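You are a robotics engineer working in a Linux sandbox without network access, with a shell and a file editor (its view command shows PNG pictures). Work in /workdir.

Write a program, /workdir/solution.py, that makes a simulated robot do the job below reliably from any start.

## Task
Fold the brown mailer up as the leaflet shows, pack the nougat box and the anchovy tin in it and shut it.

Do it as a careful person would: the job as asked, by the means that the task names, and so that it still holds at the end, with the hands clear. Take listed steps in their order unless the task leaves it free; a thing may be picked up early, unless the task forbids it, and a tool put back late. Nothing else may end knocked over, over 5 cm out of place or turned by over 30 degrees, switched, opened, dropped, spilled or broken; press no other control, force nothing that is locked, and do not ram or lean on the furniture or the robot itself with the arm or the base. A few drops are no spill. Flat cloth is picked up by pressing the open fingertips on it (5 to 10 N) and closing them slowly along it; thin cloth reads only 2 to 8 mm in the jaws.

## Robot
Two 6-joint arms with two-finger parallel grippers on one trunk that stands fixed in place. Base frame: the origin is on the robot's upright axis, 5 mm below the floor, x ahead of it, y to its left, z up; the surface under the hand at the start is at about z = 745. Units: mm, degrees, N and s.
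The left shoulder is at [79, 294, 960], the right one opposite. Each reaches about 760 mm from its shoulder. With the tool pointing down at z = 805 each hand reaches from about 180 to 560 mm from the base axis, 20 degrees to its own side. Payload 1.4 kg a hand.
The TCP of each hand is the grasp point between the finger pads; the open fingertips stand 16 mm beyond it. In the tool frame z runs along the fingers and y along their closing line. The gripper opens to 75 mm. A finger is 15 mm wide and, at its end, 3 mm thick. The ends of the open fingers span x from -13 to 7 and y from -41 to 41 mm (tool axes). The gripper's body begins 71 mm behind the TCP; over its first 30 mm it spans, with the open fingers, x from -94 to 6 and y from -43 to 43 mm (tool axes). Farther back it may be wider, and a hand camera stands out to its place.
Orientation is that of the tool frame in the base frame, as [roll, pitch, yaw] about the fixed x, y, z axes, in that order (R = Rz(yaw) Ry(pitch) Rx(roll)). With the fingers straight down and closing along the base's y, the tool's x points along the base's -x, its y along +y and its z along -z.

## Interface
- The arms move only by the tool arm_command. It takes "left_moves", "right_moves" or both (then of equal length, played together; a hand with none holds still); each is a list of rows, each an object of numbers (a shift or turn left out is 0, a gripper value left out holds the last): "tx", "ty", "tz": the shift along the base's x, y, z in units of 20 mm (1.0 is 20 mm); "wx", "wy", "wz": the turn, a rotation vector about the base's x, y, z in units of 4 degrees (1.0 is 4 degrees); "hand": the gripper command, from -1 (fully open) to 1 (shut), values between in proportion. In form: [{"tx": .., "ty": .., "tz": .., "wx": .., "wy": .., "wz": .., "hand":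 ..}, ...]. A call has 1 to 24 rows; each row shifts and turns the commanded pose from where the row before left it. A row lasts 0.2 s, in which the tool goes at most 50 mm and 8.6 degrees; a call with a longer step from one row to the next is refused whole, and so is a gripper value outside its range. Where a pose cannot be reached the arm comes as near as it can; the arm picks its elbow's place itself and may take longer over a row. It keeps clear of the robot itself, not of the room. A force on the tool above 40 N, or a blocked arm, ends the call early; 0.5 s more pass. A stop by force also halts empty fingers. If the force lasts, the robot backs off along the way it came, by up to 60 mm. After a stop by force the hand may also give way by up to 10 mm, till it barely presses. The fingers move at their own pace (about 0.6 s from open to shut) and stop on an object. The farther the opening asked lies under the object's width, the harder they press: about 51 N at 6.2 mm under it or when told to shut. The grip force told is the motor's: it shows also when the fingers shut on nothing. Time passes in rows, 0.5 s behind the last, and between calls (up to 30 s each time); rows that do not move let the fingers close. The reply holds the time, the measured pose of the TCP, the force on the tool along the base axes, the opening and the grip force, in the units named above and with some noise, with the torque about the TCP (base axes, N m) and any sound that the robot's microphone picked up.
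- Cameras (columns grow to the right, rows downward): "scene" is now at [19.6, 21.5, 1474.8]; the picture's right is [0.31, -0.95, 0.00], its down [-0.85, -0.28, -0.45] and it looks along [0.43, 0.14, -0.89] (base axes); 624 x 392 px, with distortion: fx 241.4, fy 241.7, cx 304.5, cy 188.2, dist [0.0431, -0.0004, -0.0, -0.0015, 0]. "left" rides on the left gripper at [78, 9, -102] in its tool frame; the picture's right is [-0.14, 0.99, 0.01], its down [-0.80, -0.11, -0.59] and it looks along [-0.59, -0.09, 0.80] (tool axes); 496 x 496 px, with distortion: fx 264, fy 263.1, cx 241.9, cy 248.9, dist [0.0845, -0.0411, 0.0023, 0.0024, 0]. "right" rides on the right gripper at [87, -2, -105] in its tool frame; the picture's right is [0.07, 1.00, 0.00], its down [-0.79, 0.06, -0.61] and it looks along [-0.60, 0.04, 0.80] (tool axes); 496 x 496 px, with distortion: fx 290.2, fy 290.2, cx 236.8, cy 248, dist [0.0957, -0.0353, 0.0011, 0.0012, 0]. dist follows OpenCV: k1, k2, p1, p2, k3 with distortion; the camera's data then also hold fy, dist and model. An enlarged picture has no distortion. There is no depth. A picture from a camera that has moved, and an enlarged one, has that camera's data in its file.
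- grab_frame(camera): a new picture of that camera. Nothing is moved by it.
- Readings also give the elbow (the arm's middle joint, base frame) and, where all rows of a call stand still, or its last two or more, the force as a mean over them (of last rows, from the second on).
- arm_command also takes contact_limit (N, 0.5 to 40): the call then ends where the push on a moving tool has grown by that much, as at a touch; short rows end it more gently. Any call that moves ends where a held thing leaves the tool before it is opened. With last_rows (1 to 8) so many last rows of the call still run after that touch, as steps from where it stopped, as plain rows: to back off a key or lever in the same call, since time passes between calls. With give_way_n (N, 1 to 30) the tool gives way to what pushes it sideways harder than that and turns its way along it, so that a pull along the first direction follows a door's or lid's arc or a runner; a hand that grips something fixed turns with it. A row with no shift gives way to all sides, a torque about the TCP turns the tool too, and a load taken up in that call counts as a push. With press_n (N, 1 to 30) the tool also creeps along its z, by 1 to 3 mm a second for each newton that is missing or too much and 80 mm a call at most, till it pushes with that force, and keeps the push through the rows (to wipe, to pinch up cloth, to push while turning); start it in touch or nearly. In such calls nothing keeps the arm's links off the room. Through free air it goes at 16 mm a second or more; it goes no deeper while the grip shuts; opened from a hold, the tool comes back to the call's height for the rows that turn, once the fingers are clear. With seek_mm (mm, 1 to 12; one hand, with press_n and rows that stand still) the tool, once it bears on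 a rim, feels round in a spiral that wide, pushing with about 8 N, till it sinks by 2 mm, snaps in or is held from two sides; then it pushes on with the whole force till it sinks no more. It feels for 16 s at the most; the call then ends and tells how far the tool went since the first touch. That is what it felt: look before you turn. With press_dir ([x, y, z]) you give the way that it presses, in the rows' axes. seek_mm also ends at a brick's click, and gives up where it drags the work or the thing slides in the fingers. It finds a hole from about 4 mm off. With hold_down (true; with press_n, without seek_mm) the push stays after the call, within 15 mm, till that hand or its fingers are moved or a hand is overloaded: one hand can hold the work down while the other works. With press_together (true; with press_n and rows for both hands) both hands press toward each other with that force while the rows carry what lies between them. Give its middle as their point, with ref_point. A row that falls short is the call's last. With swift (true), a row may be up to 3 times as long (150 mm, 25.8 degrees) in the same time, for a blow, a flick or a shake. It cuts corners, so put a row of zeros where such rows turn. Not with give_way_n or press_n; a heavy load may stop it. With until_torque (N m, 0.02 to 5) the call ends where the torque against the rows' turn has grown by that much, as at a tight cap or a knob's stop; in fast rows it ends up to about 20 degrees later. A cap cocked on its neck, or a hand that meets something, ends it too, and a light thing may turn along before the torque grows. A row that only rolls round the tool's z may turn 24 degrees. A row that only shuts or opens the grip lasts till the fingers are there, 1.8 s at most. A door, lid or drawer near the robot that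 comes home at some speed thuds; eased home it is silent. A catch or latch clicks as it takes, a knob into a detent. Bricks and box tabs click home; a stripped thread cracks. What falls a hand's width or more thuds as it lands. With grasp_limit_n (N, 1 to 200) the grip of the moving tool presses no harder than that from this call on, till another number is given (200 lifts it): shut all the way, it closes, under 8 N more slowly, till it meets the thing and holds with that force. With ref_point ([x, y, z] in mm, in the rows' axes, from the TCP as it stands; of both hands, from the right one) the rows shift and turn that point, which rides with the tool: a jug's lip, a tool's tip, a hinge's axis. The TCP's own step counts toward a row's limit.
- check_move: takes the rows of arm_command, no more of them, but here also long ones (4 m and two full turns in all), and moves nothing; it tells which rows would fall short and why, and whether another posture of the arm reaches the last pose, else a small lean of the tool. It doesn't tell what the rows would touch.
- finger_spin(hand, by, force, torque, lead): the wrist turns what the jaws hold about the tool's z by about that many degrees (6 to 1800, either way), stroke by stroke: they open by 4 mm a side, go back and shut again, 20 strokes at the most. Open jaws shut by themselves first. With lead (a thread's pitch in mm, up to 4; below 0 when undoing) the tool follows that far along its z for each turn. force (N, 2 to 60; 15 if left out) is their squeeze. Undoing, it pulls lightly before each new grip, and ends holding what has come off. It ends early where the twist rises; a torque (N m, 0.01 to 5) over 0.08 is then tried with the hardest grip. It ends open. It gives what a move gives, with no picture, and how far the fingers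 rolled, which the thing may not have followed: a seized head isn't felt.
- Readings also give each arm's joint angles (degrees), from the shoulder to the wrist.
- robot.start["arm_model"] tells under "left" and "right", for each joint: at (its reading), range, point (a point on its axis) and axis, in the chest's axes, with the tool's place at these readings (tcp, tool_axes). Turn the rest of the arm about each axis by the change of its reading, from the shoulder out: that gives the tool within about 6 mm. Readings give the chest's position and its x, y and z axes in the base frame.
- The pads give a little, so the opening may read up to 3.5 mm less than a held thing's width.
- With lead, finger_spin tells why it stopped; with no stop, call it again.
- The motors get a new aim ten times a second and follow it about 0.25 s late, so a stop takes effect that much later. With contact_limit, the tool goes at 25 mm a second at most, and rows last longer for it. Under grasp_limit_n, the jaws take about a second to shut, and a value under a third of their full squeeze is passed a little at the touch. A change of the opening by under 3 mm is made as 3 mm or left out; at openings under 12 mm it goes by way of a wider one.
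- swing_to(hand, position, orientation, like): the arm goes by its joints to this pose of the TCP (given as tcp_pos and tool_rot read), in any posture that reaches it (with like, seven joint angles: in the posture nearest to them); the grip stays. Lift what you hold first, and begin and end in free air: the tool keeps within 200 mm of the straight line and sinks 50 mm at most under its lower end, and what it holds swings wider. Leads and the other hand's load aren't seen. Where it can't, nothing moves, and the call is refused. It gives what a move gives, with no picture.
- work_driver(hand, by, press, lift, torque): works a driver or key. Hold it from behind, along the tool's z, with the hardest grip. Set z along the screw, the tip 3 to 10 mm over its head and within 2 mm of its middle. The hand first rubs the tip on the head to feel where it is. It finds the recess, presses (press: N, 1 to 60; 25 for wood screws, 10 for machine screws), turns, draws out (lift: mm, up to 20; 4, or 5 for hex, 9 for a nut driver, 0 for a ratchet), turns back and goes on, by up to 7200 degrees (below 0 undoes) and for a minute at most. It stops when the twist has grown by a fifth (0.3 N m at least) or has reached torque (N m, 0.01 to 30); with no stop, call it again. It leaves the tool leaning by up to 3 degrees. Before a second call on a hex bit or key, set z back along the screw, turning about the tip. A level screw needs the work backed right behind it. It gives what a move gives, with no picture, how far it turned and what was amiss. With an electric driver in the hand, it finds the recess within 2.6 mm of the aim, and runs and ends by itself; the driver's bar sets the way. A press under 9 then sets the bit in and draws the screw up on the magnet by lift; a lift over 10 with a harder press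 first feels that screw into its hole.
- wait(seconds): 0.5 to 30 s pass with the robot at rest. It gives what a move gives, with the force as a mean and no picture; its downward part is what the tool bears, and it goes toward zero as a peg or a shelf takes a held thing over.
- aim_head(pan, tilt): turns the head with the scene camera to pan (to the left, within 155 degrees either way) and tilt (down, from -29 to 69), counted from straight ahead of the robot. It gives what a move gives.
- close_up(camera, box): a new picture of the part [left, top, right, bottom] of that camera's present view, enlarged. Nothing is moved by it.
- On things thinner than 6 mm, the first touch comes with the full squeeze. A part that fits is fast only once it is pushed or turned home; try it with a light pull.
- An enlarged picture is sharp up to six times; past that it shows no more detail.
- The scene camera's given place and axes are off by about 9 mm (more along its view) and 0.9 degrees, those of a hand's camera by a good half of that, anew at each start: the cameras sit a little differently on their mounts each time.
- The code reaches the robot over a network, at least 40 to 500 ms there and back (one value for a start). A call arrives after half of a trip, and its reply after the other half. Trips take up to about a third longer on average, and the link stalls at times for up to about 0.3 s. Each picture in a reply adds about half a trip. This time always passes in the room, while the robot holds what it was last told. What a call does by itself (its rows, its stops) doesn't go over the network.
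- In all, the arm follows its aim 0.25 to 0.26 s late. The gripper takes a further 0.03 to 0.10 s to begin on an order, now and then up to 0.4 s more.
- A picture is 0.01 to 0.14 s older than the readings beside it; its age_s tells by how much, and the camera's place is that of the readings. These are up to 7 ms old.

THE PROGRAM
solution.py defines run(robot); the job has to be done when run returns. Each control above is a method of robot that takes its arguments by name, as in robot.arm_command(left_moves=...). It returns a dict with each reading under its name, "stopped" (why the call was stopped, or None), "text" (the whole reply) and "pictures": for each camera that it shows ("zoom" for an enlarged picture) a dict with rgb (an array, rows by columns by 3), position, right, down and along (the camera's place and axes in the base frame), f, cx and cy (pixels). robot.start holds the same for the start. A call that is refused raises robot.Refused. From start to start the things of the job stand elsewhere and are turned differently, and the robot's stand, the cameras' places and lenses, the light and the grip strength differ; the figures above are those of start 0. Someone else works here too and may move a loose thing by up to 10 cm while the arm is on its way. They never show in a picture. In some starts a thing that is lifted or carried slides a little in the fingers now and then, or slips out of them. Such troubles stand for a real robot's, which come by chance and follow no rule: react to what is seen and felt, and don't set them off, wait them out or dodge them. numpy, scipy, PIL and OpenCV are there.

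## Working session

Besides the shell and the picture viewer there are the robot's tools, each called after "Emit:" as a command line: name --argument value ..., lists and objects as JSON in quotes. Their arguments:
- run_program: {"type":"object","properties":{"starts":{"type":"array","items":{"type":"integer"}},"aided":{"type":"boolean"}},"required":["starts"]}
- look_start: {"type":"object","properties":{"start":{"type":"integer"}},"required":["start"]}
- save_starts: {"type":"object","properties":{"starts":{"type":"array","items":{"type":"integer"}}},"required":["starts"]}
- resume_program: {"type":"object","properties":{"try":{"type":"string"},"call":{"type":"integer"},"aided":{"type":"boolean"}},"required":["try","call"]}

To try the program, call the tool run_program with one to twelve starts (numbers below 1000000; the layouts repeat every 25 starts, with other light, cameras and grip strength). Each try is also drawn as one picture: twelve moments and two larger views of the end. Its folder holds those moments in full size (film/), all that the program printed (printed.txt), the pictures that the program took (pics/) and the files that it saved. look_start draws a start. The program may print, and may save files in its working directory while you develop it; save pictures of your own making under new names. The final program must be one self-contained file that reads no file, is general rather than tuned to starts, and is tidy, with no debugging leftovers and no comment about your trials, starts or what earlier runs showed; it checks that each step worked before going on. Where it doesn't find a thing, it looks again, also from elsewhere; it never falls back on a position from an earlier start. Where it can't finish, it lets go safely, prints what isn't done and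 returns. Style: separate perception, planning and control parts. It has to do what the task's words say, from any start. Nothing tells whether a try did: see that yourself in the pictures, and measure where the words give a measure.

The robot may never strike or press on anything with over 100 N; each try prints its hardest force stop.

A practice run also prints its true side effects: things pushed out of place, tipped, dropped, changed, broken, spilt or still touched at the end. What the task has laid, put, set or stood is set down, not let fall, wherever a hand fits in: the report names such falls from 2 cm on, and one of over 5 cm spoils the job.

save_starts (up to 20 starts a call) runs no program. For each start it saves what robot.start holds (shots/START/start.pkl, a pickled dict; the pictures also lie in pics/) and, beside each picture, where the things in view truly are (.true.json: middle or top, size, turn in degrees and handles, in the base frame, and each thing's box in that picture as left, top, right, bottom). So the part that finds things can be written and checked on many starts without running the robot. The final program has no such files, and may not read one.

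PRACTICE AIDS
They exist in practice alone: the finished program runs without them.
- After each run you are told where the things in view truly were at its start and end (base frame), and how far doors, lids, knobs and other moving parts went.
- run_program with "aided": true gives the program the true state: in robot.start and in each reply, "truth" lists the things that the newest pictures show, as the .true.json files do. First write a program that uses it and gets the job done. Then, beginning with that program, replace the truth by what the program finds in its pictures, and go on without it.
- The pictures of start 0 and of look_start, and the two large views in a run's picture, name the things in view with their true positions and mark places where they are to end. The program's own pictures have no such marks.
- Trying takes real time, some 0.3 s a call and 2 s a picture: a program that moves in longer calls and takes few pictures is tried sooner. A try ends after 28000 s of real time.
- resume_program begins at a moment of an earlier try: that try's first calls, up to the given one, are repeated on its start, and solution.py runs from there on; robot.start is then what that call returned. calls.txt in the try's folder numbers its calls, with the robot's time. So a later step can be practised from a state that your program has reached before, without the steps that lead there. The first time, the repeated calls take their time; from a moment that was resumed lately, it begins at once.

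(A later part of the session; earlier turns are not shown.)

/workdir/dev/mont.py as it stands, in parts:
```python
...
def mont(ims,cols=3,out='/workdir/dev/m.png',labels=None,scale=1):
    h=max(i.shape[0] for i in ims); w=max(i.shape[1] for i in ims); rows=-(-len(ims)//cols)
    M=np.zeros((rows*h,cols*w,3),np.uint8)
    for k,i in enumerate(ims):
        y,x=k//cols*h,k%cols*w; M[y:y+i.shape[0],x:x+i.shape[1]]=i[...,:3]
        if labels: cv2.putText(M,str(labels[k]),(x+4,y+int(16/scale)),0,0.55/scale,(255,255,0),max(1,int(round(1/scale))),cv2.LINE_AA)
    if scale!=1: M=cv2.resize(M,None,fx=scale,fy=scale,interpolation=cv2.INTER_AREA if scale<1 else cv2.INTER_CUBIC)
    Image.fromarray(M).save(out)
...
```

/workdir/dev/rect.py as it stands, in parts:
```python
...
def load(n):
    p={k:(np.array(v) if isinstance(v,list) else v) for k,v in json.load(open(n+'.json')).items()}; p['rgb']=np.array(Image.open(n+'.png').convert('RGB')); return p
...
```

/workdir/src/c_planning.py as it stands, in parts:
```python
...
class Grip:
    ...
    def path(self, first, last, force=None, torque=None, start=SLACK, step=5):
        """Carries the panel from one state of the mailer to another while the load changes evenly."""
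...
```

```bash
cd /workdir && cat dev/harness.py dev/b.sh; for f in f1 g1 h2 h5 h6; do echo "## $f"; cat dev/exp/$f.py; done
```

```text
import pickle, sys, time, traceback
np.set_printoptions(precision=1, suppress=True, linewidth=220)
class Tap:
    """logs all calls"""
    def __init__(s,robot): s.r=robot; s.start=robot.start; s.Refused=robot.Refused; s.log=[]; s.truth={}; s.last=robot.start; s.tag=None; s.dry=hasattr(type(robot),'put')
    def __getattr__(s,n):
        def f(**k):
            r=getattr(s.r,n)(**k); e={a:b for a,b in r.items() if a!='pictures'}; e['call']=n; e['kw']=k
            if 'left_tcp_pos' in r: s.last=r
            for t in r.get('truth',[]) or []: s.truth[t['name'].replace('brown mailer ','')]=t
            if n in('grab_frame','close_up'):
                p=dict(r['pictures']['zoom' if n=='close_up' else k['camera']]); p['cam']=k['camera']; p['tag']=s.tag or f"{k['camera'][0]}#{len(s.log)+1}"; e['pic']=p; e['state']={a:b for a,b in s.last.items() if a not in('pictures','text','truth')}
            if n=='arm_command':
                odd=[l for l in r['text'].split('\n') if l and not l.startswith(('time_s','left_','right_','chest','head','left joints','right joints','stops so far'))]
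                if odd: print('NOTE',len(s.log)+1,str(odd)[:330])
            s.log.append(e); return r
        return f
def proj(p,P):
    P=np.atleast_2d(P)-p['position']; z=P@p['along']; x=P@p['right']/z; y=P@p['down']/z
    return np.c_[p['cx']+p['f']*x,p['cy']+p.get('fy',p['f'])*y]
def short(k): return ''.join(w[0] for w in k.split())
def note(self,tag,arm=None,pics=0):
    t=self.body.robot; s=f'{tag} #{len(t.log)} t{t.last["time_s"]:.0f}'
    if t.dry: return
    if arm is not None:
        h,g=arm.here,arm.goal; s+=f' {arm.hand[0]} e{(h.p-g.p).round().astype(int)} F{arm.load[:3].round().astype(int)} w{arm.opening}'
    if pics:
        t.truth={}; cams=[arm.hand] if pics==1 else ['left','right']
        for c in cams: t.tag=f'{c[0]}_{tag}'; t.grab_frame(camera=c)
        if pics>2:
            if not hasattr(self,'_sc'): t.tag='scene'; self._sc=t.grab_frame(camera='scene')['pictures']['scene']
            u=proj(self._sc,np.vstack([self.mailer.outline(n) for n in PANELS])); t.tag='s_'+tag
            t.close_up(camera='scene',box=[float(v) for v in (*(u.min(0)-8),*(u.max(0)+8))])
        t.tag=None; m=t.truth.get('brown mailer')
        if m: s+=' | %d %d %d'%(*m['centre'][:2],m['yaw'])+(f" tilt{m['tilt']}" if m['tilt'] else ''); self._m=m
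        S=self.__dict__.setdefault('_seen',{}); new={k:v['now'] for k,v in sorted(t.truth.items()) if 'now' in v and abs(v['now']-S.get(k,0))>=1.5}; S.update(new)
        s+=' '+' '.join(f"{short(k)}={v:.0f}" for k,v in new.items())
    t.log[-1]['job']=snapshot(self); t.log[-1]['note']=tag
    print(s.replace('  ',' ').replace('[ ','['))
Job.note=note
Job.trace=lambda s,x: print(x,end=' ')
def snapshot(j):
    t=j.body.robot; n=max([i+1 for i,e in enumerate(t.log) if 'left_tcp_pos' in e] or [0])
    return dict(call=n,arms={h:dict({k:getattr(a,k) for k in('command','aim','trend','load','width')},model=vars(a.model).copy()) for h,a in j.body.arms.items()},
        mailer=(j.mailer.centre.copy(),j.mailer.yaw,dict(j.mailer.angles)) if j.mailer else None,extra=pickle.dumps(j.export()) if hasattr(j,'export') else None)
def restore(j):
    S=pickle.loads(RESUME); t=j.body.robot
    for h,a in j.body.arms.items():
        for k,v in S['arms'][h].items(): setattr(a,k,ArmModel(**v) if k=='model' else v)
        if t.dry: t.r.put(h,a.command[0],Rotation.from_matrix(a.command[1]))
    j.mailer=Mailer(*S['mailer'])
    if S.get('extra'): j.adopt(pickle.loads(S['extra']))
def aided16(j):
    j.left.model=ArmModel('left',vec(-0.16,-1.94,1.42,-0.75,-0.39,3.55),vec(2.63,5.15,-3.27),vec(1.04,.03,1,.27))
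    j.right.model=ArmModel('right',vec(-0.05,-2.28,0.48,-2.08,-2.27,-0.7),vec(-13.45,7.07,-4.2),vec(1.64,-.73,.7,.01))
def sync(j,angles=False):
    t=j.body.robot
    if t.dry: return
    m=j._m; j.mailer.centre=vec(*m['centre'][:2],736.3); j.mailer.yaw=m['yaw']
    if angles:
        for k,v in t.truth.items():
            k={'tuck flap':'tuck'}.get(k,k)
            if k in PANELS and 'now' in v: j.mailer.angles[k]=v['now']
def look(j,tag,arm=None,pics=3):
    j.note(tag,arm or j.left,pics); sync(j,True)
def run(robot):
    so=sys.stdout; sys.stdout=open('out.txt','w'); t=Tap(robot)
    try: go(Job(t))
    except Exception: print("EXC",repr(sys.exc_info()[1]),[f"{f.name}:{f.line[:60]}" for f in traceback.extract_tb(sys.exc_info()[2])[1:] if f.name not in("move","samples","reach","<dictcomp>")],file=so if t.dry else sys.stdout)
    finally: pickle.dump(t.log,open('log.pkl','wb')); sys.stdout.close(); sys.stdout=so
#!/bin/bash
# build an experiment: dev/b.sh name [run-number note-tag]
cd /workdir; cat src/*.py dev/harness.py dev/exp/$1.py > solution.py
S=16
if [ -n "$2" ]; then S=$(ls -d runs/$2* | sed 's/.*start//'); python3 - $2 $3 <<'P'
import sys,glob,pickle
d=glob.glob(f'runs/{sys.argv[1]}*')[0]; L=pickle.load(open(d+'/log.pkl','rb')); e=[e for e in L if e.get('note')==sys.argv[2]][-1]
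n=len(open(d+'/calls.txt').read().strip().split('\n')); last=int(open(d+'/calls.txt').read().strip().split('\n')[-1].split()[0])
open('solution.py','a').write(f"RESUME={pickle.dumps(e['job'])!r}\n"); print('resume',d[5:],e['job']['call']+last-len(L))
P
fi
python3 dev/dry2.py $((S%25))
## f1
def go(j):
    aided16(j); b=j.body; L,R=j.left,j.right
    b.call('aim_head',pan=5,tilt=62)
    for a in (L,R): b.home(a)
    j.mailer=Mailer(vec(385,-4,736.3),-90)
    w=Way(vec(465,285,739),rot(5*Z)@rot(-15*Y)@DOWN,width=75)
    L.move(*j.travel(L,w.above(60)),Way(rows=3)); j.note('tin0',L,1); t=b.robot.truth.get('anchovy tin',dict(centre=[465,285],yaw=5)); print(t)
    w=Way(vec(*t['centre'][:2],739),rot(t['yaw']*Z)@rot(-15*Y)@DOWN,width=75)
    L.move(w.above(30),replace(w,speed=8),Way(width=0),Way(rows=6),grasp_limit_n=12); j.note('tin',L)
    w2=Way(vec(480,450,739),rot(-15*Y)@DOWN)
    L.move(L.goal.above(30),w2.above(30),replace(w2,speed=6),Way(width=75),Way(rows=4),w2.above(80))
    goal=Mailer(vec(405,90,736.3),0)
    for k in range(3):
        m=j.mailer; turn=np.clip(wrap(goal.yaw-m.yaw),-50,50); share=turn/wrap(goal.yaw-m.yaw) if abs(turn)>40 else 1; shift=(goal.centre-m.centre)*share
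        if abs(turn)<4 and np.linalg.norm(shift)<10: break
        def way(a,t,f,fr=0):
            s=SIDE[a.hand]; d=heading(90*s+(t-.5)*turn); v=shift+np.cross(Z,d)*100*np.radians(turn)
            return Way(m.centre+t*shift+100*d+1.5*Z,rot((t-.5)*turn*.0*Z)@rot(vec(-18*s,-20,0))@DOWN,force=-f*Z+fr*unit(v),width=0)
        b.move({a:j.travel(a,way(a,0,0).above(15),80)+[replace(way(a,0,0),speed=5),replace(way(a,0,7),rows=3)] for a in(L,R)})
        b.move({a:[way(a,t,7,4.5) for t in np.linspace(0,1,22)]+[way(a,1,7,4.5)]*2 for a in(L,R)}); j.note('drag',L); j.note('drag',R)
        b.move({a:[replace(a.here,rows=3,**SLACK),a.here.above(70)] for a in(L,R)})
        j.mailer=Mailer(m.centre+shift,m.yaw+turn); j.note('dragged',L,2); sync(j)
    j.rest(L,R); j.note('station',L,3); sync(j)
    j.raise_front_wall(); sync(j)
    j.raise_back_wall()
    b.wait(30); j.note('later',L,3)
## g1
def go(j):
    restore(j); b=j.body; L,R=j.left,j.right; t=b.robot
    j.pry_up(L,'front wall',15,along=35); look(j,'priedf',L,1)
    j.hold_base(L,(-30,38),35); j.push_front_wall(); j.lift_off(L); j.rest(L,R); look(j,'front')
    j.pry_up(L,'tuck',26); look(j,'priedt',L,1)
    j.hold_base(R,(-20,-10),12); j.lift_lid(); look(j,'up',L,2); j.push_back_wall(); j.lift_off(R); j.rest(R); j.mailer.angles.update({'back wall':88,'front wall':88}); look(j,'back')
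    j.shift(Mailer(vec(405,40,736.3),-90)); j.rest(L); look(j,'B')
    for side,H in(('left',R),('right',L)):
        j.hold_base(H,(0,5),20,28)
        for end in('front','back'):
            j.fold_ear(side,end); look(j,side[0]+end[0],b.arms[side],1)
        j.lift_off(H); j.rest(L,R)
    look(j,'ears')
    for side,H in(('left',R),('right',L)):
        a=b.arms[side]; j.pry_up(a,side+' inner wall',15); look(j,'pried'+side[0],a,1)
        j.hold_base(H,(25*SIDE[side],5),20,28)
        j.roll_side(side)
        j.lift_off(H); j.rest(L,R); look(j,side)
## h2
def go(j):
    restore(j); b=j.body; L,R=j.left,j.right; t=b.robot
    j.set_wall(L,'back'); look(j,'set',L,1)
    for side in('right','left'):
        j.roll_side(side); j.rest(L,R); look(j,side)
        if not t.dry and j.mailer.angles[side+' outer wall']<80: return
## h5
def go(j):
    restore(j); b=j.body; L,R=j.left,j.right; t=b.robot
    def show(tag,a):
        if t.dry: return
        t.truth={}; t.grab_frame(camera=a.hand); T=t.truth
        print(tag,'t%.0f'%t.last['time_s'],[T[a.hand+k]['now'] for k in(' outer wall',' wall top',' inner wall')],a.opening,b.readings[a.hand+'_grip_force'],(a.here.p-j.mailer.centre)@j.mailer.axes)
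    for a,f in ((R,5),(L,9)):
        w=j.clamp_side(a,8,34,f); show('clamped',a)
        for z,F in ((6,6),(12,12),(20,16)):
            a.move(w.above(-z,force=-F*Z,speed=2),Way(rows=3)); show(f'z{z}',a)
        j.let_go(a,30,70); show('free',a); j.rest(a)
    look(j,'pressed')
## h6
def go(j):
    restore(j); b=j.body; L,R=j.left,j.right; t=b.robot
    for side in SIDE:
        H=b.arms[OTHER[side]]
        j.clamp_side(H,-5,20,35); H.move(Way(force=-15*Z,rows=3))
        j.fold_wing(side); j.let_go(H,30,70); j.rest(L,R); look(j,'wing'+side[0])
    j.mailer.angles['front wall']-=4
    j.shift(Mailer(vec(405,20,736.3),0)); j.rest(L); look(j,'C')
    j.hold_base(R,(0,-15),12); j.fold_tuck(); j.lift_off(R); j.rest(L,R); look(j,'tuck')
    j.pack(R,(308,-323),109,0); j.rest(R); j.pack(L,(485,441),0,17); j.rest(L); look(j,'packed')
    j.shut(); j.rest(L,R); b.wait(10); look(j,'shut')
```

```bash
cd /workdir && cat dev/base0.py dev/flat0.py dev/an4.py dev/dry2.py dev/mont.py; ls runs; ls shots/0 shots/0/pics
```

```text
import numpy as np, time, pickle, json, cv2
from scipy.spatial.transform import Rotation as Rot
from PIL import Image
np.set_printoptions(precision=1, suppress=True, linewidth=200)
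def rv(v): return Rot.from_rotvec(np.radians(np.asarray(v,float))).as_matrix()
def logr(R): return np.degrees(Rot.from_matrix(R).as_rotvec())
def unit(v): v=np.asarray(v,float); return v/np.linalg.norm(v)
DOWN=np.diag([-1.,1,-1])
def frame(z,x=None,y=None):
    z=unit(z)
    if x is not None:
        x=unit(np.asarray(x,float)-z*np.dot(x,z)); y=np.cross(z,x)
    else:
        y=unit(np.asarray(y,float)-z*np.dot(y,z)); x=np.cross(y,z)
    return np.array([x,y,z]).T
class Bot:
    def __init__(s,robot):
        s.r=robot; s.last=robot.start; s.log=[]; s.truth={}
        s.cmd={h:s.pose(h) for h in ('left','right')}
        s.note('start',{},robot.start)
    def pose(s,h,r=None):
        r=r or s.last
        return np.array(r[h+'_tcp_pos'],float),Rot.from_euler('xyz',r[h+'_tool_rot'],degrees=True).as_matrix()
    def note(s,name,kw,r):
        e={k:v for k,v in r.items() if k!='pictures'}
        e['call']=name; e['kw']=kw; e['cmd']={h:(p.copy(),R.copy()) for h,(p,R) in s.cmd.items()}; e['wall']=time.time()
        s.log.append(e)
        if 'left_tcp_pos' in r: s.last=r
        for t in r.get('truth',[]) or []: s.truth[t['name'].replace('brown mailer ','')]=t
    def call(s,name,**kw):
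        r=getattr(s.r,name)(**kw); s.note(name,kw,r); return r
    def pic(s,cam,box=None,tag=None):
        r=s.call('grab_frame',camera=cam) if box is None else s.call('close_up',camera=cam,box=[float(b) for b in box])
        p=dict(r['pictures'][cam if box is None else 'zoom']); p['cam']=cam; p['tag']=tag
        s.log[-1]['pic']=p; s.log[-1]['state']={k:v for k,v in s.last.items() if k not in('pictures','text','truth')}
        return p
    def save(s): pickle.dump(s.log,open('log.pkl','wb'))
    def move(s,left=None,right=None,step=30,astep=7,hand={},settle=0,**kw):
        T={h:t for h,t in (('left',left),('right',right)) if t is not None}
        n=1
        for h,(p,R) in T.items():
            n=max(n,np.linalg.norm(p-s.cmd[h][0])/step,np.linalg.norm(logr(R@s.cmd[h][1].T))/astep)
        n=int(np.ceil(n)); rows={}
        for h,(p,R) in T.items():
            d=(np.asarray(p)-s.cmd[h][0])/n/20; w=logr(R@s.cmd[h][1].T)/n/4
            row=dict(zip(('tx','ty','tz','wx','wy','wz'),map(float,[*d,*w])))
            if h in hand: row['hand']=hand[h]
            rows[h]=[row]*n+[{'tx':0.0}]*settle
        for h,(p,R) in T.items(): s.cmd[h]=(np.array(p,float),R.copy())
        for i in range(0,n+settle,24):
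            r=s.call('arm_command',**{h+'_moves':v[i:i+24] for h,v in rows.items()},**kw)
            if r['stopped']:
                print('STOP',r['stopped']); break
        return r
    def rep(s,h,tag=''):
        p,R=s.pose(h)
        print(tag,h,'t',s.last['time_s'],'p',p,'err',p-s.cmd[h][0],logr(R@s.cmd[h][1].T),'F',s.last[h+'_ft_force'],'w',s.last[h+'_grip_width'])
def proj(p,X):
    X=np.atleast_2d(X)-p['position']; z=X@p['along']; x=X@p['right']/z; y=X@p['down']/z
    if 'dist' in p:
        k1,k2,p1,p2,k3=p['dist']; r2=x*x+y*y; k=1+k1*r2+k2*r2*r2
        x,y=x*k+2*p1*x*y+p2*(r2+2*x*x),y*k+p1*(r2+2*y*y)+2*p2*x*y
    return np.c_[p['cx']+p['f']*x,p['cy']+p.get('fy',p['f'])*y]
def boxof(p,X,m=5):
    u=proj(p,X); H,W=p['rgb'].shape[:2]
    return [max(0,u[:,0].min()-m),max(0,u[:,1].min()-m),min(W,u[:,0].max()+m),min(H,u[:,1].max()+m)]
SG={'left':1,'right':-1}
def Rx(a): a=np.radians(a); c,s=np.cos(a),np.sin(a); return np.array([[1,0,0],[0,c,-s],[0,s,c]])
def Ry(a): a=np.radians(a); c,s=np.cos(a),np.sin(a); return np.array([[c,0,s],[0,1,0],[-s,0,c]])
def Rz(a): a=np.radians(a); c,s=np.cos(a),np.sin(a); return np.array([[c,-s,0],[s,c,0],[0,0,1]])
def joints(h,r):
    q=r[h+'_joint angles']; s=SG[h]; return np.array([-s*q[0],q[1],q[3],q[4],s*(q[5]-90),s*q[6]])
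def fk(h,q):
    R=Rz(q[0]); p=np.array([60,300.*SG[h],960])+R@[20,0,0]
    R=R@Ry(q[1]); p=p+R@[0,0,264]
    R=R@Ry(q[2]-90); p=p+R@[245,0,60]
    R=R@Ry(q[3]-90); p=p+R@[0,0,-74]
    R=R@Rx(q[4])@Rz(q[5]); return p+R@[-44,0,-166.3],R@DOWN
def ik(h,p,R):
    W=np.asarray(p,float)-R@[44,0,166.3]-[60,300*SG[h],960]; psi=np.degrees(np.arctan2(W[1],W[0]))
    phi,al,ga=Rot.from_matrix(Rz(-psi)@R@DOWN).as_euler('YXZ',degrees=True)
    w=Rz(-psi)@W-Ry(phi)@[0,0,-74]-[20,0,0]; d=np.hypot(w[0],w[2]); L1,L2=264,np.hypot(245,60); off=np.degrees(np.arctan2(60,245))
    bend=np.degrees(np.arccos(np.clip((d*d-L1*L1-L2*L2)/2/L1/L2,-1,1)))
    q2=np.degrees(np.arctan2(w[0],w[2])-np.arctan2(L2*np.sin(np.radians(bend)),L1+L2*np.cos(np.radians(bend))))
    q4=bend+off
    return np.array([psi,q2,q4,phi+180-q2-q4,al,ga])
def jac(h,q):
    p,R=fk(h,q); J=np.zeros((6,6))
    for i in range(6):
        d=np.zeros(6); d[i]=1e-3; p2,R2=fk(h,q+d); J[:,i]=np.r_[(p2-p)/1000,np.radians(logr(R2@R.T))]/np.radians(1e-3)
    return J
LO=np.array([-140,-88,2,-88,-88,-118.]); HI=np.array([140,118,175,88,88,118.])
def feasible(h,p,R,m=3):
    q=ik(h,p,R); return np.all(q>LO+m) and np.all(q<HI-m) and q[2]>25 and np.linalg.norm(fk(h,q)[0]-p)<0.5
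PARK={h:(np.array([270,SG[h]*430,980.]),DOWN) for h in SG}
def run(robot):
    import sys,traceback
    so=sys.stdout; sys.stdout=open('out.txt','w')
    b=Bot(robot)
    try: go(b)
    except Exception: traceback.print_exc(file=so)
    finally: b.save(); sys.stdout.close(); sys.stdout=so
from scipy.optimize import least_squares
from scipy import ndimage as ndi
def _half():
    notch=[(11*np.sin(a),-115+11*np.cos(a)) for a in np.radians([0,30,60,90])]
    tuck=[(53.1+24*np.cos(a),250.3+24*np.sin(a)) for a in np.radians([0,22.5,45,67.5,90])]
    return notch+[(90,-115),(90,-113.2),(115,-111.1),(139,-97.3),(139,-61),(136,-57.2),(136,-55.3),(154.3,-55.3),(154.3,-51.2),(219,-48.3),
      (219,-38.5),(221.7,-37.2),(221.7,-20),(219,-18.2),(219,18.2),(221.7,20),(221.7,37.2),(219,38.5),(219,48.3),(154.3,51.2),(154.3,55.3),(136,55.3),(136,57.2),(139,61),(139,97.3),(115,111.1),(90,113.2),(90,115),(82,115),
      (82,117.9),(89.7,119.2),(96,121.8),(107,128.8),(116,137.7),(124,147.9),(133.2,162),(133.2,195.1),(82,212.5),(82,219.7),(77.1,219.7)]+tuck
HALF=np.array(_half()); OUT=np.r_[HALF,HALF[:0:-1]*[-1,1]]
def sample_outline(poly,step=4):
    P=[];N=[];I=[]
    for i,(a,b) in enumerate(zip(poly,np.roll(poly,-1,0))):
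        L=np.linalg.norm(b-a)
        if L<7: continue
        d=(b-a)/L
        for t in np.linspace(2.5,L-2.5,max(1,int(L/step))): P.append(a+d*t); N.append([d[1],-d[0]]); I.append(i)
    return np.c_[P,np.zeros(len(P))],np.c_[N,np.zeros(len(P))],np.array(I)
OP,ON,OI=sample_outline(OUT)
_k=abs(OP[:,0])<220; OP,ON,OI=OP[_k],ON[_k],OI[_k]
def camRt(p): return np.array([p['right'],p['down'],p['along']]).T,np.array(p['position'])
def withRt(p,R,t): return dict(p,right=R[:,0],down=R[:,1],along=R[:,2],position=t)
def brown(p,inside):
    im=p['rgb'].astype('f4'); 
    f=im[...,0]-im[...,2]
    return f
def samp(im,u): return cv2.remap(im,u[...,0].astype('f4'),u[...,1].astype('f4'),cv2.INTER_LINEAR,borderMode=cv2.BORDER_REPLICATE)
def edges(p,f,X,Nn,rng):
    u=proj(p,X); T=np.cross([0,0,1.],Nn); t=proj(p,X+T*.5)-u; t/=np.linalg.norm(t,axis=1)[:,None]; n=np.c_[t[:,1],-t[:,0]]
    n*=np.sign(((proj(p,X+Nn*.5)-u)*n).sum(1))[:,None]
    H,W=f.shape; d=(X-p['position']); z=d@p['along']
    ok=(u[:,0]>3)&(u[:,0]<W-4)&(u[:,1]>3)&(u[:,1]<H-4)&(z>0.55*np.linalg.norm(d,axis=1))
    s=np.arange(-rng-4,rng+4.01,.5); U=u[:,None]+s[None,:,None]*n[:,None]; v=samp(f,U)
    g=-ndi.gaussian_filter1d(v,1.6,axis=1,order=1); g[:,:8]=0; g[:,-8:]=0
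    k=g.argmax(1).clip(8,len(s)-9); i=np.arange(len(k)); a,b,c=g[i,k-1],g[i,k],g[i,k+1]
    o=s[k]+.25*(a-c)/np.minimum(a-2*b+c,-1e-6); ok&=(v[i,k-6]-v[i,k+6]>18)&(k>8)&(k<len(s)-9)
    e=u+o[:,None]*n
    if 'mask' in p: ok&=samp(p['mask'],e[None])[0]==0
    return ok,e,n
def fitcam(ps,c,B,ranges=(25,25,14,8,4,3,2)):
    X=(OP+[0,0,1.5])@B.T+c; Nn=ON@B.T; R,t=camRt(ps[0]); R=Rot.from_matrix(R).as_matrix(); F=[brown(p,None) for p in ps]
    for rg in ranges:
        E=[edges(withRt(p,R,t),f,X,Nn,rg) for p,f in zip(ps,F)]
        def res(x): 
            R2=rv(x[3:])@R
            return np.concatenate([((proj(withRt(p,R2,t+x[:3]),X[ok])-e[ok])*n[ok]).sum(1) for p,(ok,e,n) in zip(ps,E)]+[x*[.02,.02,.02,.05,.05,.05]*rg/3])
        r=least_squares(res,np.zeros(6),loss='cauchy',f_scale=rg/6); R=rv(r.x[3:])@R; t=t+r.x[:3]
    return R,t,r.fun[:-6],E,np.linalg.inv(r.jac.T@r.jac)
def handmask(p):
    im=cv2.GaussianBlur(p['rgb'],(0,0),1).astype('f4')
    return None
exec(open('dev/base0.py').read()); exec(open('dev/flat0.py').read())
np.set_printoptions(precision=2,formatter={'float':lambda x:'%5.2f'%x})
D=pickle.load(open('dev/cal.pkl','rb'))
import sys
SIG=dict(off=[3]*6,mt=[6]*3,mr=[.6]*3,bt=[15]*3,br=[1]*2,flex=[2]*4,gain=[.02]*6,back=[.4]*6,link=[3]*2,ecc=[.5]*12)
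def grav(h,q):
    s2=np.sin(np.radians(q[1]))*264; f=np.sin(np.radians(q[1]+q[2]-13.8))*252; ph=np.radians(q[1]+q[2]+q[3]); w=np.sin(ph)*(74+90*np.cos(np.radians(q[4]))); w5=np.cos(ph)*np.sin(np.radians(q[4]))*90
    return np.array([(s2*3+f*1.9+w*1.)/1000,(f*1.9+w)/500,w/160,w5/90])
def model(h,o,P):
    q=o['q']; q=q+P['off']+P['gain']*(q-[0,40,80,40,0,0])+P['back']*o['sg']+P['ecc'][:6]*np.sin(np.radians(q))+P['ecc'][6:]*np.cos(np.radians(q)); q[1:5]+=P['flex']*grav(h,o['q'])
    p,R=fk(h,q); p=p+Rz(q[0])@(Ry(q[1])@[0,0,P['link'][0]]+Ry(q[1]+q[2]-13.8)@[0,0,P['link'][1]]); b=np.array([60,300*SG[h],900]); Rb=rv([*P['br'],0]); p=b+Rb@(p-b)+P['bt']; R=Rb@R
    return p+R@P['mt'],R@rv(P['mr'])
for use in ('off mt mr','off mt mr bt','off mt mr bt br','off mt mr bt flex','off mt mr bt back','off mt mr bt gain','off mt mr bt flex back','off mt mr bt flex back gain br link'):
 use=use.split(); print(use); RR=[]
 for st in D:
  for h in SG:
    O=[o for o in D[st][h] if np.median(abs(o['r']))<.3 and len(o['r'])>80]
    for o in O:
        s=o['state']; o['p']=np.array(s[h+'_tcp_pos']); o['Rt']=Rot.from_euler('xyz',s[h+'_tool_rot'],degrees=True).as_matrix(); o['q']=joints(h,s)
        dR=o['R']@o['R0'].T; o['pm']=o['t']+dR@(o['p']-o['t0']); o['Rm']=dR@o['Rt']; o['sg']=np.clip((ik(h,*o['cmd'])-o['q'])/.3,-1,1)
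    def un(x):
        P={k:np.zeros(len(v)) for k,v in SIG.items()}; i=0
        for k in use: n=len(SIG[k]); P[k]=x[i:i+n]*SIG[k]; i+=n
        return P
    def err(x):
        P=un(x); out=[]
        for o in O:
            p,R=model(h,o,P); out.append(np.r_[p-o['pm'],logr(R@o['Rm'].T)])
        return np.array(out)
    r=least_squares(lambda x:np.r_[(err(x)/[1,1,1,.3,.3,.3]).ravel(),x],np.zeros(sum(len(SIG[k]) for k in use)),loss='soft_l1',max_nfev=12)
    RR.append(err(r.x))
    if len(use)==6: print(st,h,err(r.x).std(0),{k:un(r.x)[k].round(2).tolist() for k in use})
 print('  ->',np.vstack(RR).std(0))
import sys,pickle,os,copy,numpy as np
from scipy.spatial.transform import Rotation as Rot
import traceback
HAND=[('rail',x,y,-88,19) for x in(-78,-54,-30,-6) for y in(-26,0,26)]+[('cyl',-44,0,z,30) for z in(-120,-150,-180)]+[('cam',82,0,-130,20),('cam',40,0,-130,10)]
class Fake:
    class Refused(Exception): pass
    def __init__(s,S,G): s.start=pickle.load(open(f'/workdir/shots/{S}/start.pkl','rb')); s.s=copy.copy(s.start); s.s['text']=''; s.s['stopped']=None; s.G=G; s.n=0
    def put(s,h,p,R):
        s.s[h+'_tcp_pos']=list(p); s.s[h+'_tool_rot']=list(R.as_euler('xyz',degrees=True)); q=s.G['inverse'](h,np.array(p),R.as_matrix()); g=s.G['SIDE'][h]; s.s[h+'_joint angles']=[-g*q[0],q[1],0,q[2],q[3],90+g*q[4],g*q[5]]
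    def arm_command(s,**k):
        worst=(99,)
        for i in range(max(len(k.get(h+'_moves',[])) for h in('left','right'))):
          if i: worst=min(worst,s.gap())
          for h in('left','right'):
            for r in k.get(h+'_moves',[])[i:i+1]:
                s.s[h+'_grip_width']=max(55 if k.get('grasp_limit_n',99)<15 else 3,37.5*(1-r.get('hand',1)))
                s.put(h,np.array(s.s[h+'_tcp_pos'])+[20*r.get(c,0) for c in('tx','ty','tz')],Rot.from_rotvec([4*r.get(c,0) for c in('wx','wy','wz')],degrees=True)*Rot.from_euler('xyz',s.s[h+'_tool_rot'],degrees=True))
        worst=min(worst,s.gap())
        if worst[0]<8: print('CLOSE %.0f %s'%worst,[f'{f.name}:{f.lineno}' for f in traceback.extract_stack() if 'solution' in f.filename][1:-3],file=sys.stderr)
        return copy.copy(s.s)
    def gap(s):
        G=s.G; S=[]
        for h in('left','right'):
            R=Rot.from_euler('xyz',s.s[h+'_tool_rot'],degrees=True).as_matrix(); p=np.array(s.s[h+'_tcp_pos']); q=G['inverse'](h,p,R); J=G['arm_chain'](h,q)[2]; R4=G['rot']([0,0,q[0]])@G['rot']([0,q[1]+q[2]+q[3]-180,0])
            S.append(np.array([p+R@[x,y,z+16] for n,x,y,z,r in HAND]+[J[4][0]+R4@[73,0,-10],J[4][0]+R4@[30,0,0],J[3][0]]))
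        r=np.array([a[4] for a in HAND]+[38,35,40]); n=[a[0] for a in HAND]+['motor','wrist','j4']; d=np.linalg.norm(S[0][:,None]-S[1][None],axis=2)-r[:,None]-r
        a,b=divmod(d.argmin(),len(r)); return d.min(),n[a]+'/'+n[b]
    def swing_to(s,hand,position,orientation,**k): s.put(hand,position,Rot.from_euler('xyz',orientation,degrees=True)); return copy.copy(s.s)
    def close_up(s,camera,box): return dict(pictures={'zoom':s.start['pictures'][camera]},text='')
    def __getattr__(s,n): return lambda **k: copy.copy(s.s)
sys.path.insert(0,'/workdir'); import solution; G=vars(solution); os.makedirs('/tmp/dry',exist_ok=True); os.chdir('/tmp/dry'); G['run'](Fake(int(sys.argv[1]),G)); print('dry done')
import sys,pickle,glob,numpy as np,cv2
from PIL import Image
def lastrun(k=-1): return sorted(glob.glob('/workdir/runs/*'),key=lambda s:int(s.split('/')[-1].split('_')[0]))[k]
def mont(ims,cols=3,out='/workdir/dev/m.png',labels=None,scale=1):
    h=max(i.shape[0] for i in ims); w=max(i.shape[1] for i in ims); rows=-(-len(ims)//cols)
    M=np.zeros((rows*h,cols*w,3),np.uint8)
    for k,i in enumerate(ims):
        y,x=k//cols*h,k%cols*w; M[y:y+i.shape[0],x:x+i.shape[1]]=i[...,:3]
        if labels: cv2.putText(M,str(labels[k]),(x+4,y+int(16/scale)),0,0.55/scale,(255,255,0),max(1,int(round(1/scale))),cv2.LINE_AA)
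    if scale!=1: M=cv2.resize(M,None,fx=scale,fy=scale,interpolation=cv2.INTER_AREA if scale<1 else cv2.INTER_CUBIC)
    Image.fromarray(M).save(out)
if __name__=='__main__':
    import re
    L=pickle.load(open(lastrun()+'/log.pkl','rb'))
    pat=sys.argv[1]; cols=int(sys.argv[2]) if len(sys.argv)>2 else 3; sc=float(sys.argv[3]) if len(sys.argv)>3 else 1
    P=[e['pic'] for e in L if 'pic' in e and e['pic']['tag'] and re.search(pat,e['pic']['tag'])]
    mont([p['rgb'] for p in P],cols,labels=[p['tag'] for p in P],scale=sc)
003_start1
004_start12
005_start0
005_start12
005_start16
006_start16
007_start16
008_start16
009_start16
010_start16
011_start16
012_start16
013_start12
013_start3
014_start16
015_start16
016_start16
017_start16
018_start16
019_start16
020_start16
021_start16
022_start16
023_start16
024_start16
025_start16
026_start16
027_start16
028_start16
029_start16
030_start16
031_start16
032_start16
033_start16
034_start16
035_start16
036_start16
037_start16
038_start16
039_start16
040_start16
041_start16
042_start16
043_start16
044_start16
045_start16
046_start16
047_start16
048_start16
049_start16
050_start16
051_start16
052_start16
053_start16
054_start16
055_start16
shots/0:
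pics
start.pkl

shots/0/pics:
000_left.json
000_left.png
000_left.true.json
000_right.json
000_right.png
000_right.true.json
000_scene.json
000_scene.png
000_scene.true.json
```

View /workdir/dev/all0.png

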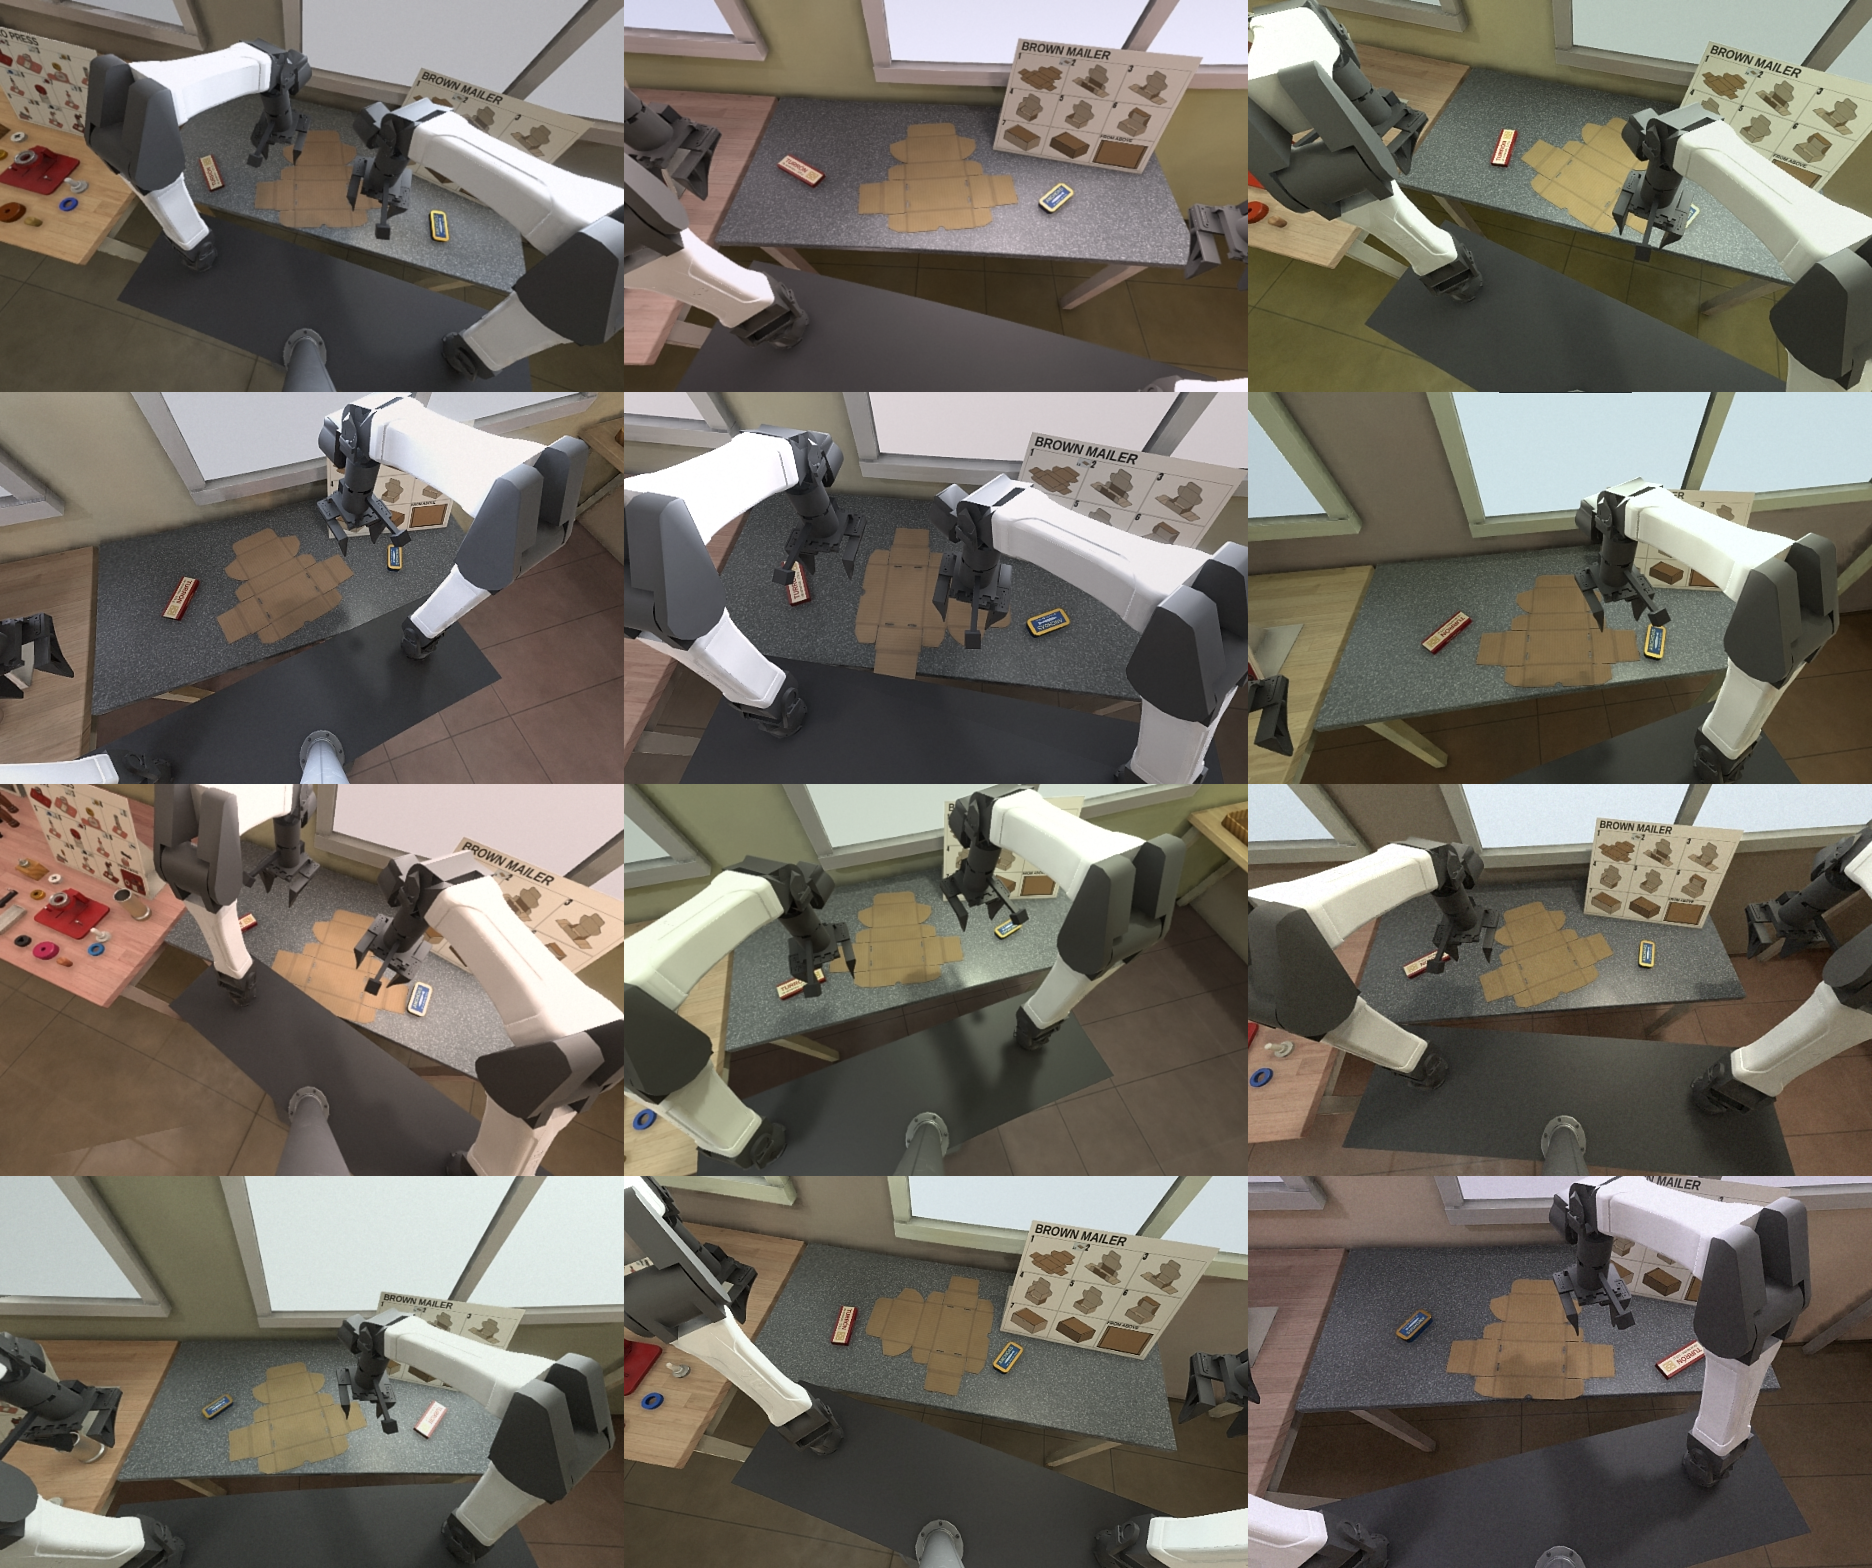

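```bash
cd /workdir && cat dev/exp/e3.py; cat dev/an2.py; python3 - <<'P'
import pickle,glob,sys
sys.path.insert(0,'dev'); from mont import mont
ims=[];lab=[]
for r in ('041','049','055'):
    L=pickle.load(open(glob.glob(f'runs/{r}*')[0]+'/log.pkl','rb'))
    for e in L:
        if 'pic' in e and e['pic']['tag'].startswith('s_'): ims.append(e['pic']['rgb']); lab.append(r+e['pic']['tag'])
print(lab,[i.shape for i in ims]); mont(ims[:16],4,labels=lab,scale=.8)
P
```

```text
def go(b):
    L,R=Arm(b,'left',CAL16['left']),Arm(b,'right',CAL16['right']); T=734.8
    b.call('aim_head',pan=0,tilt=62); sc=b.pic('scene')
    def shot(tag): b.pic('scene',boxof(sc,[[480,20,T],[290,-260,T]]),tag='s_'+tag); angles(b,tag)
    play(b,{L:L.plan([dict(p=[385,40,T+60],R=Rz(-60)@DOWN,w=0,j=1)],35),R:R.plan([dict(p=[385,-245,T+60],R=DOWN,w=0,j=1)],35)})
    L.rep();R.rep()
    for d in ([0,0,-20],[10,0,0],[-3,0,0],[0,5,0],[-7,-5,-20]):
        mv(R,dict(d=d)); R.rep('mv'); settle(R,1); R.rep(' s1'); settle(R,1); R.rep(' s2')
    mv(L,dict(p=[385,40,T+3]),v=10); L.rep('dn')
    for F in (2,5,10,15): mv(L,dict(F=[0,0,-F],n=2),{},{}); L.rep(F)
    mv(R,dict(p=[385,-245,T]),v=5); R.rep('dn')
    for F in (2,4,1): mv(R,dict(F=[0,0,-F],n=2),{},{}); R.rep(F)
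    shot('0')
    mv(R,dict(p=[385,-226,T]),v=3); R.rep('in')
    mv(R,dict(F=[0,4,-1],n=3)); R.rep('push'); shot('1')
    mv(R,dict(F=[0,4,0],n=1))
    for a in (5,10,20,35,50):
        mv(R,dict(p=[385,-100-126*np.cos(np.radians(a)),T+126*np.sin(np.radians(a))]),v=3); R.rep(a); shot(f'a{a}')
    mv(R,dict(F=[0,0,0]),dict(d=[0,-60,0]),v=10); shot('rel')
exec(open('dev/base0.py').read()); exec(open('dev/flat0.py').read())
import sys; sys.path.insert(0,'dev'); from mont import mont
D={}
for st in (12,16,0):
    L=pickle.load(open(f'runs/005_start{st}/log.pkl','rb'))
    m=L[0]['truth'][0]; c=np.array(m['centre']); B=Rz(m['yaw'])
    P={e['pic']['tag']:e for e in L if 'pic' in e}
    ps=[P[f'blank{k}']['pic'] for k in range(3)]
    R,t,r,E,C=fitcam(ps,c,B,(70,70,50,25,14,8,4,3,2)); R0,t0=camRt(ps[0])
    print(st,'scene',t-t0,logr(R@R0.T).round(2).tolist(),len(r),np.median(abs(r)).round(2),np.sqrt(np.diag(C))*.3)
    D[st]={'scene':(R,t),'c':c,'B':B}
    for h in SG:
        S=np.array([P[f'{h}{n}']['pic']['rgb'] for n in range(22)]).astype('f4'); mask=(S.max(-1).max(0)<110)|((S[...,0]-S[...,2]).max(0)<25); mask[:225]=0; mask[380:]=1
        mask=cv2.dilate(mask.astype('u1'),np.ones((7,7)))
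        D[st][h]=[]
        for n in range(22):
            e=P[f'{h}{n}']; p=dict(e['pic'],mask=mask); R,t,r,E,C=fitcam([p],c,B); R0,t0=camRt(p)
            tcp=np.array(e['state'][h+'_tcp_pos']); dR=R@R0.T
            if n<6: print(h,n,'tcp err',t+dR@(tcp-t0)-tcp,'rot',logr(dR),len(r),np.median(abs(r)).round(2))
            D[st][h].append(dict(R=R,t=t,R0=R0,t0=t0,r=r,E=E,C=C,state=e['state'],cmd=e['cmd'][h],pic={k:v for k,v in p.items() if k not in('rgb','mask')}))
pickle.dump(D,open('dev/cal.pkl','wb'))
['041s_front', '041s_back', '041s_B', '041s_ears', '041s_left', '041s_right', '049s_right', '049s_left', '055s_wingl', '055s_wingr', '055s_C', '055s_tuck', '055s_packed', '055s_in', '055s_shut'] [(388, 624, 3), (388, 624, 3), (388, 624, 3), (388, 624, 3), (388, 624, 3), (388, 624, 3), (388, 624, 3), (388, 624, 3), (388, 624, 3), (388, 624, 3), (388, 624, 3), (388, 624, 3), (388, 624, 3), (388, 624, 3), (388, 624, 3)]
```

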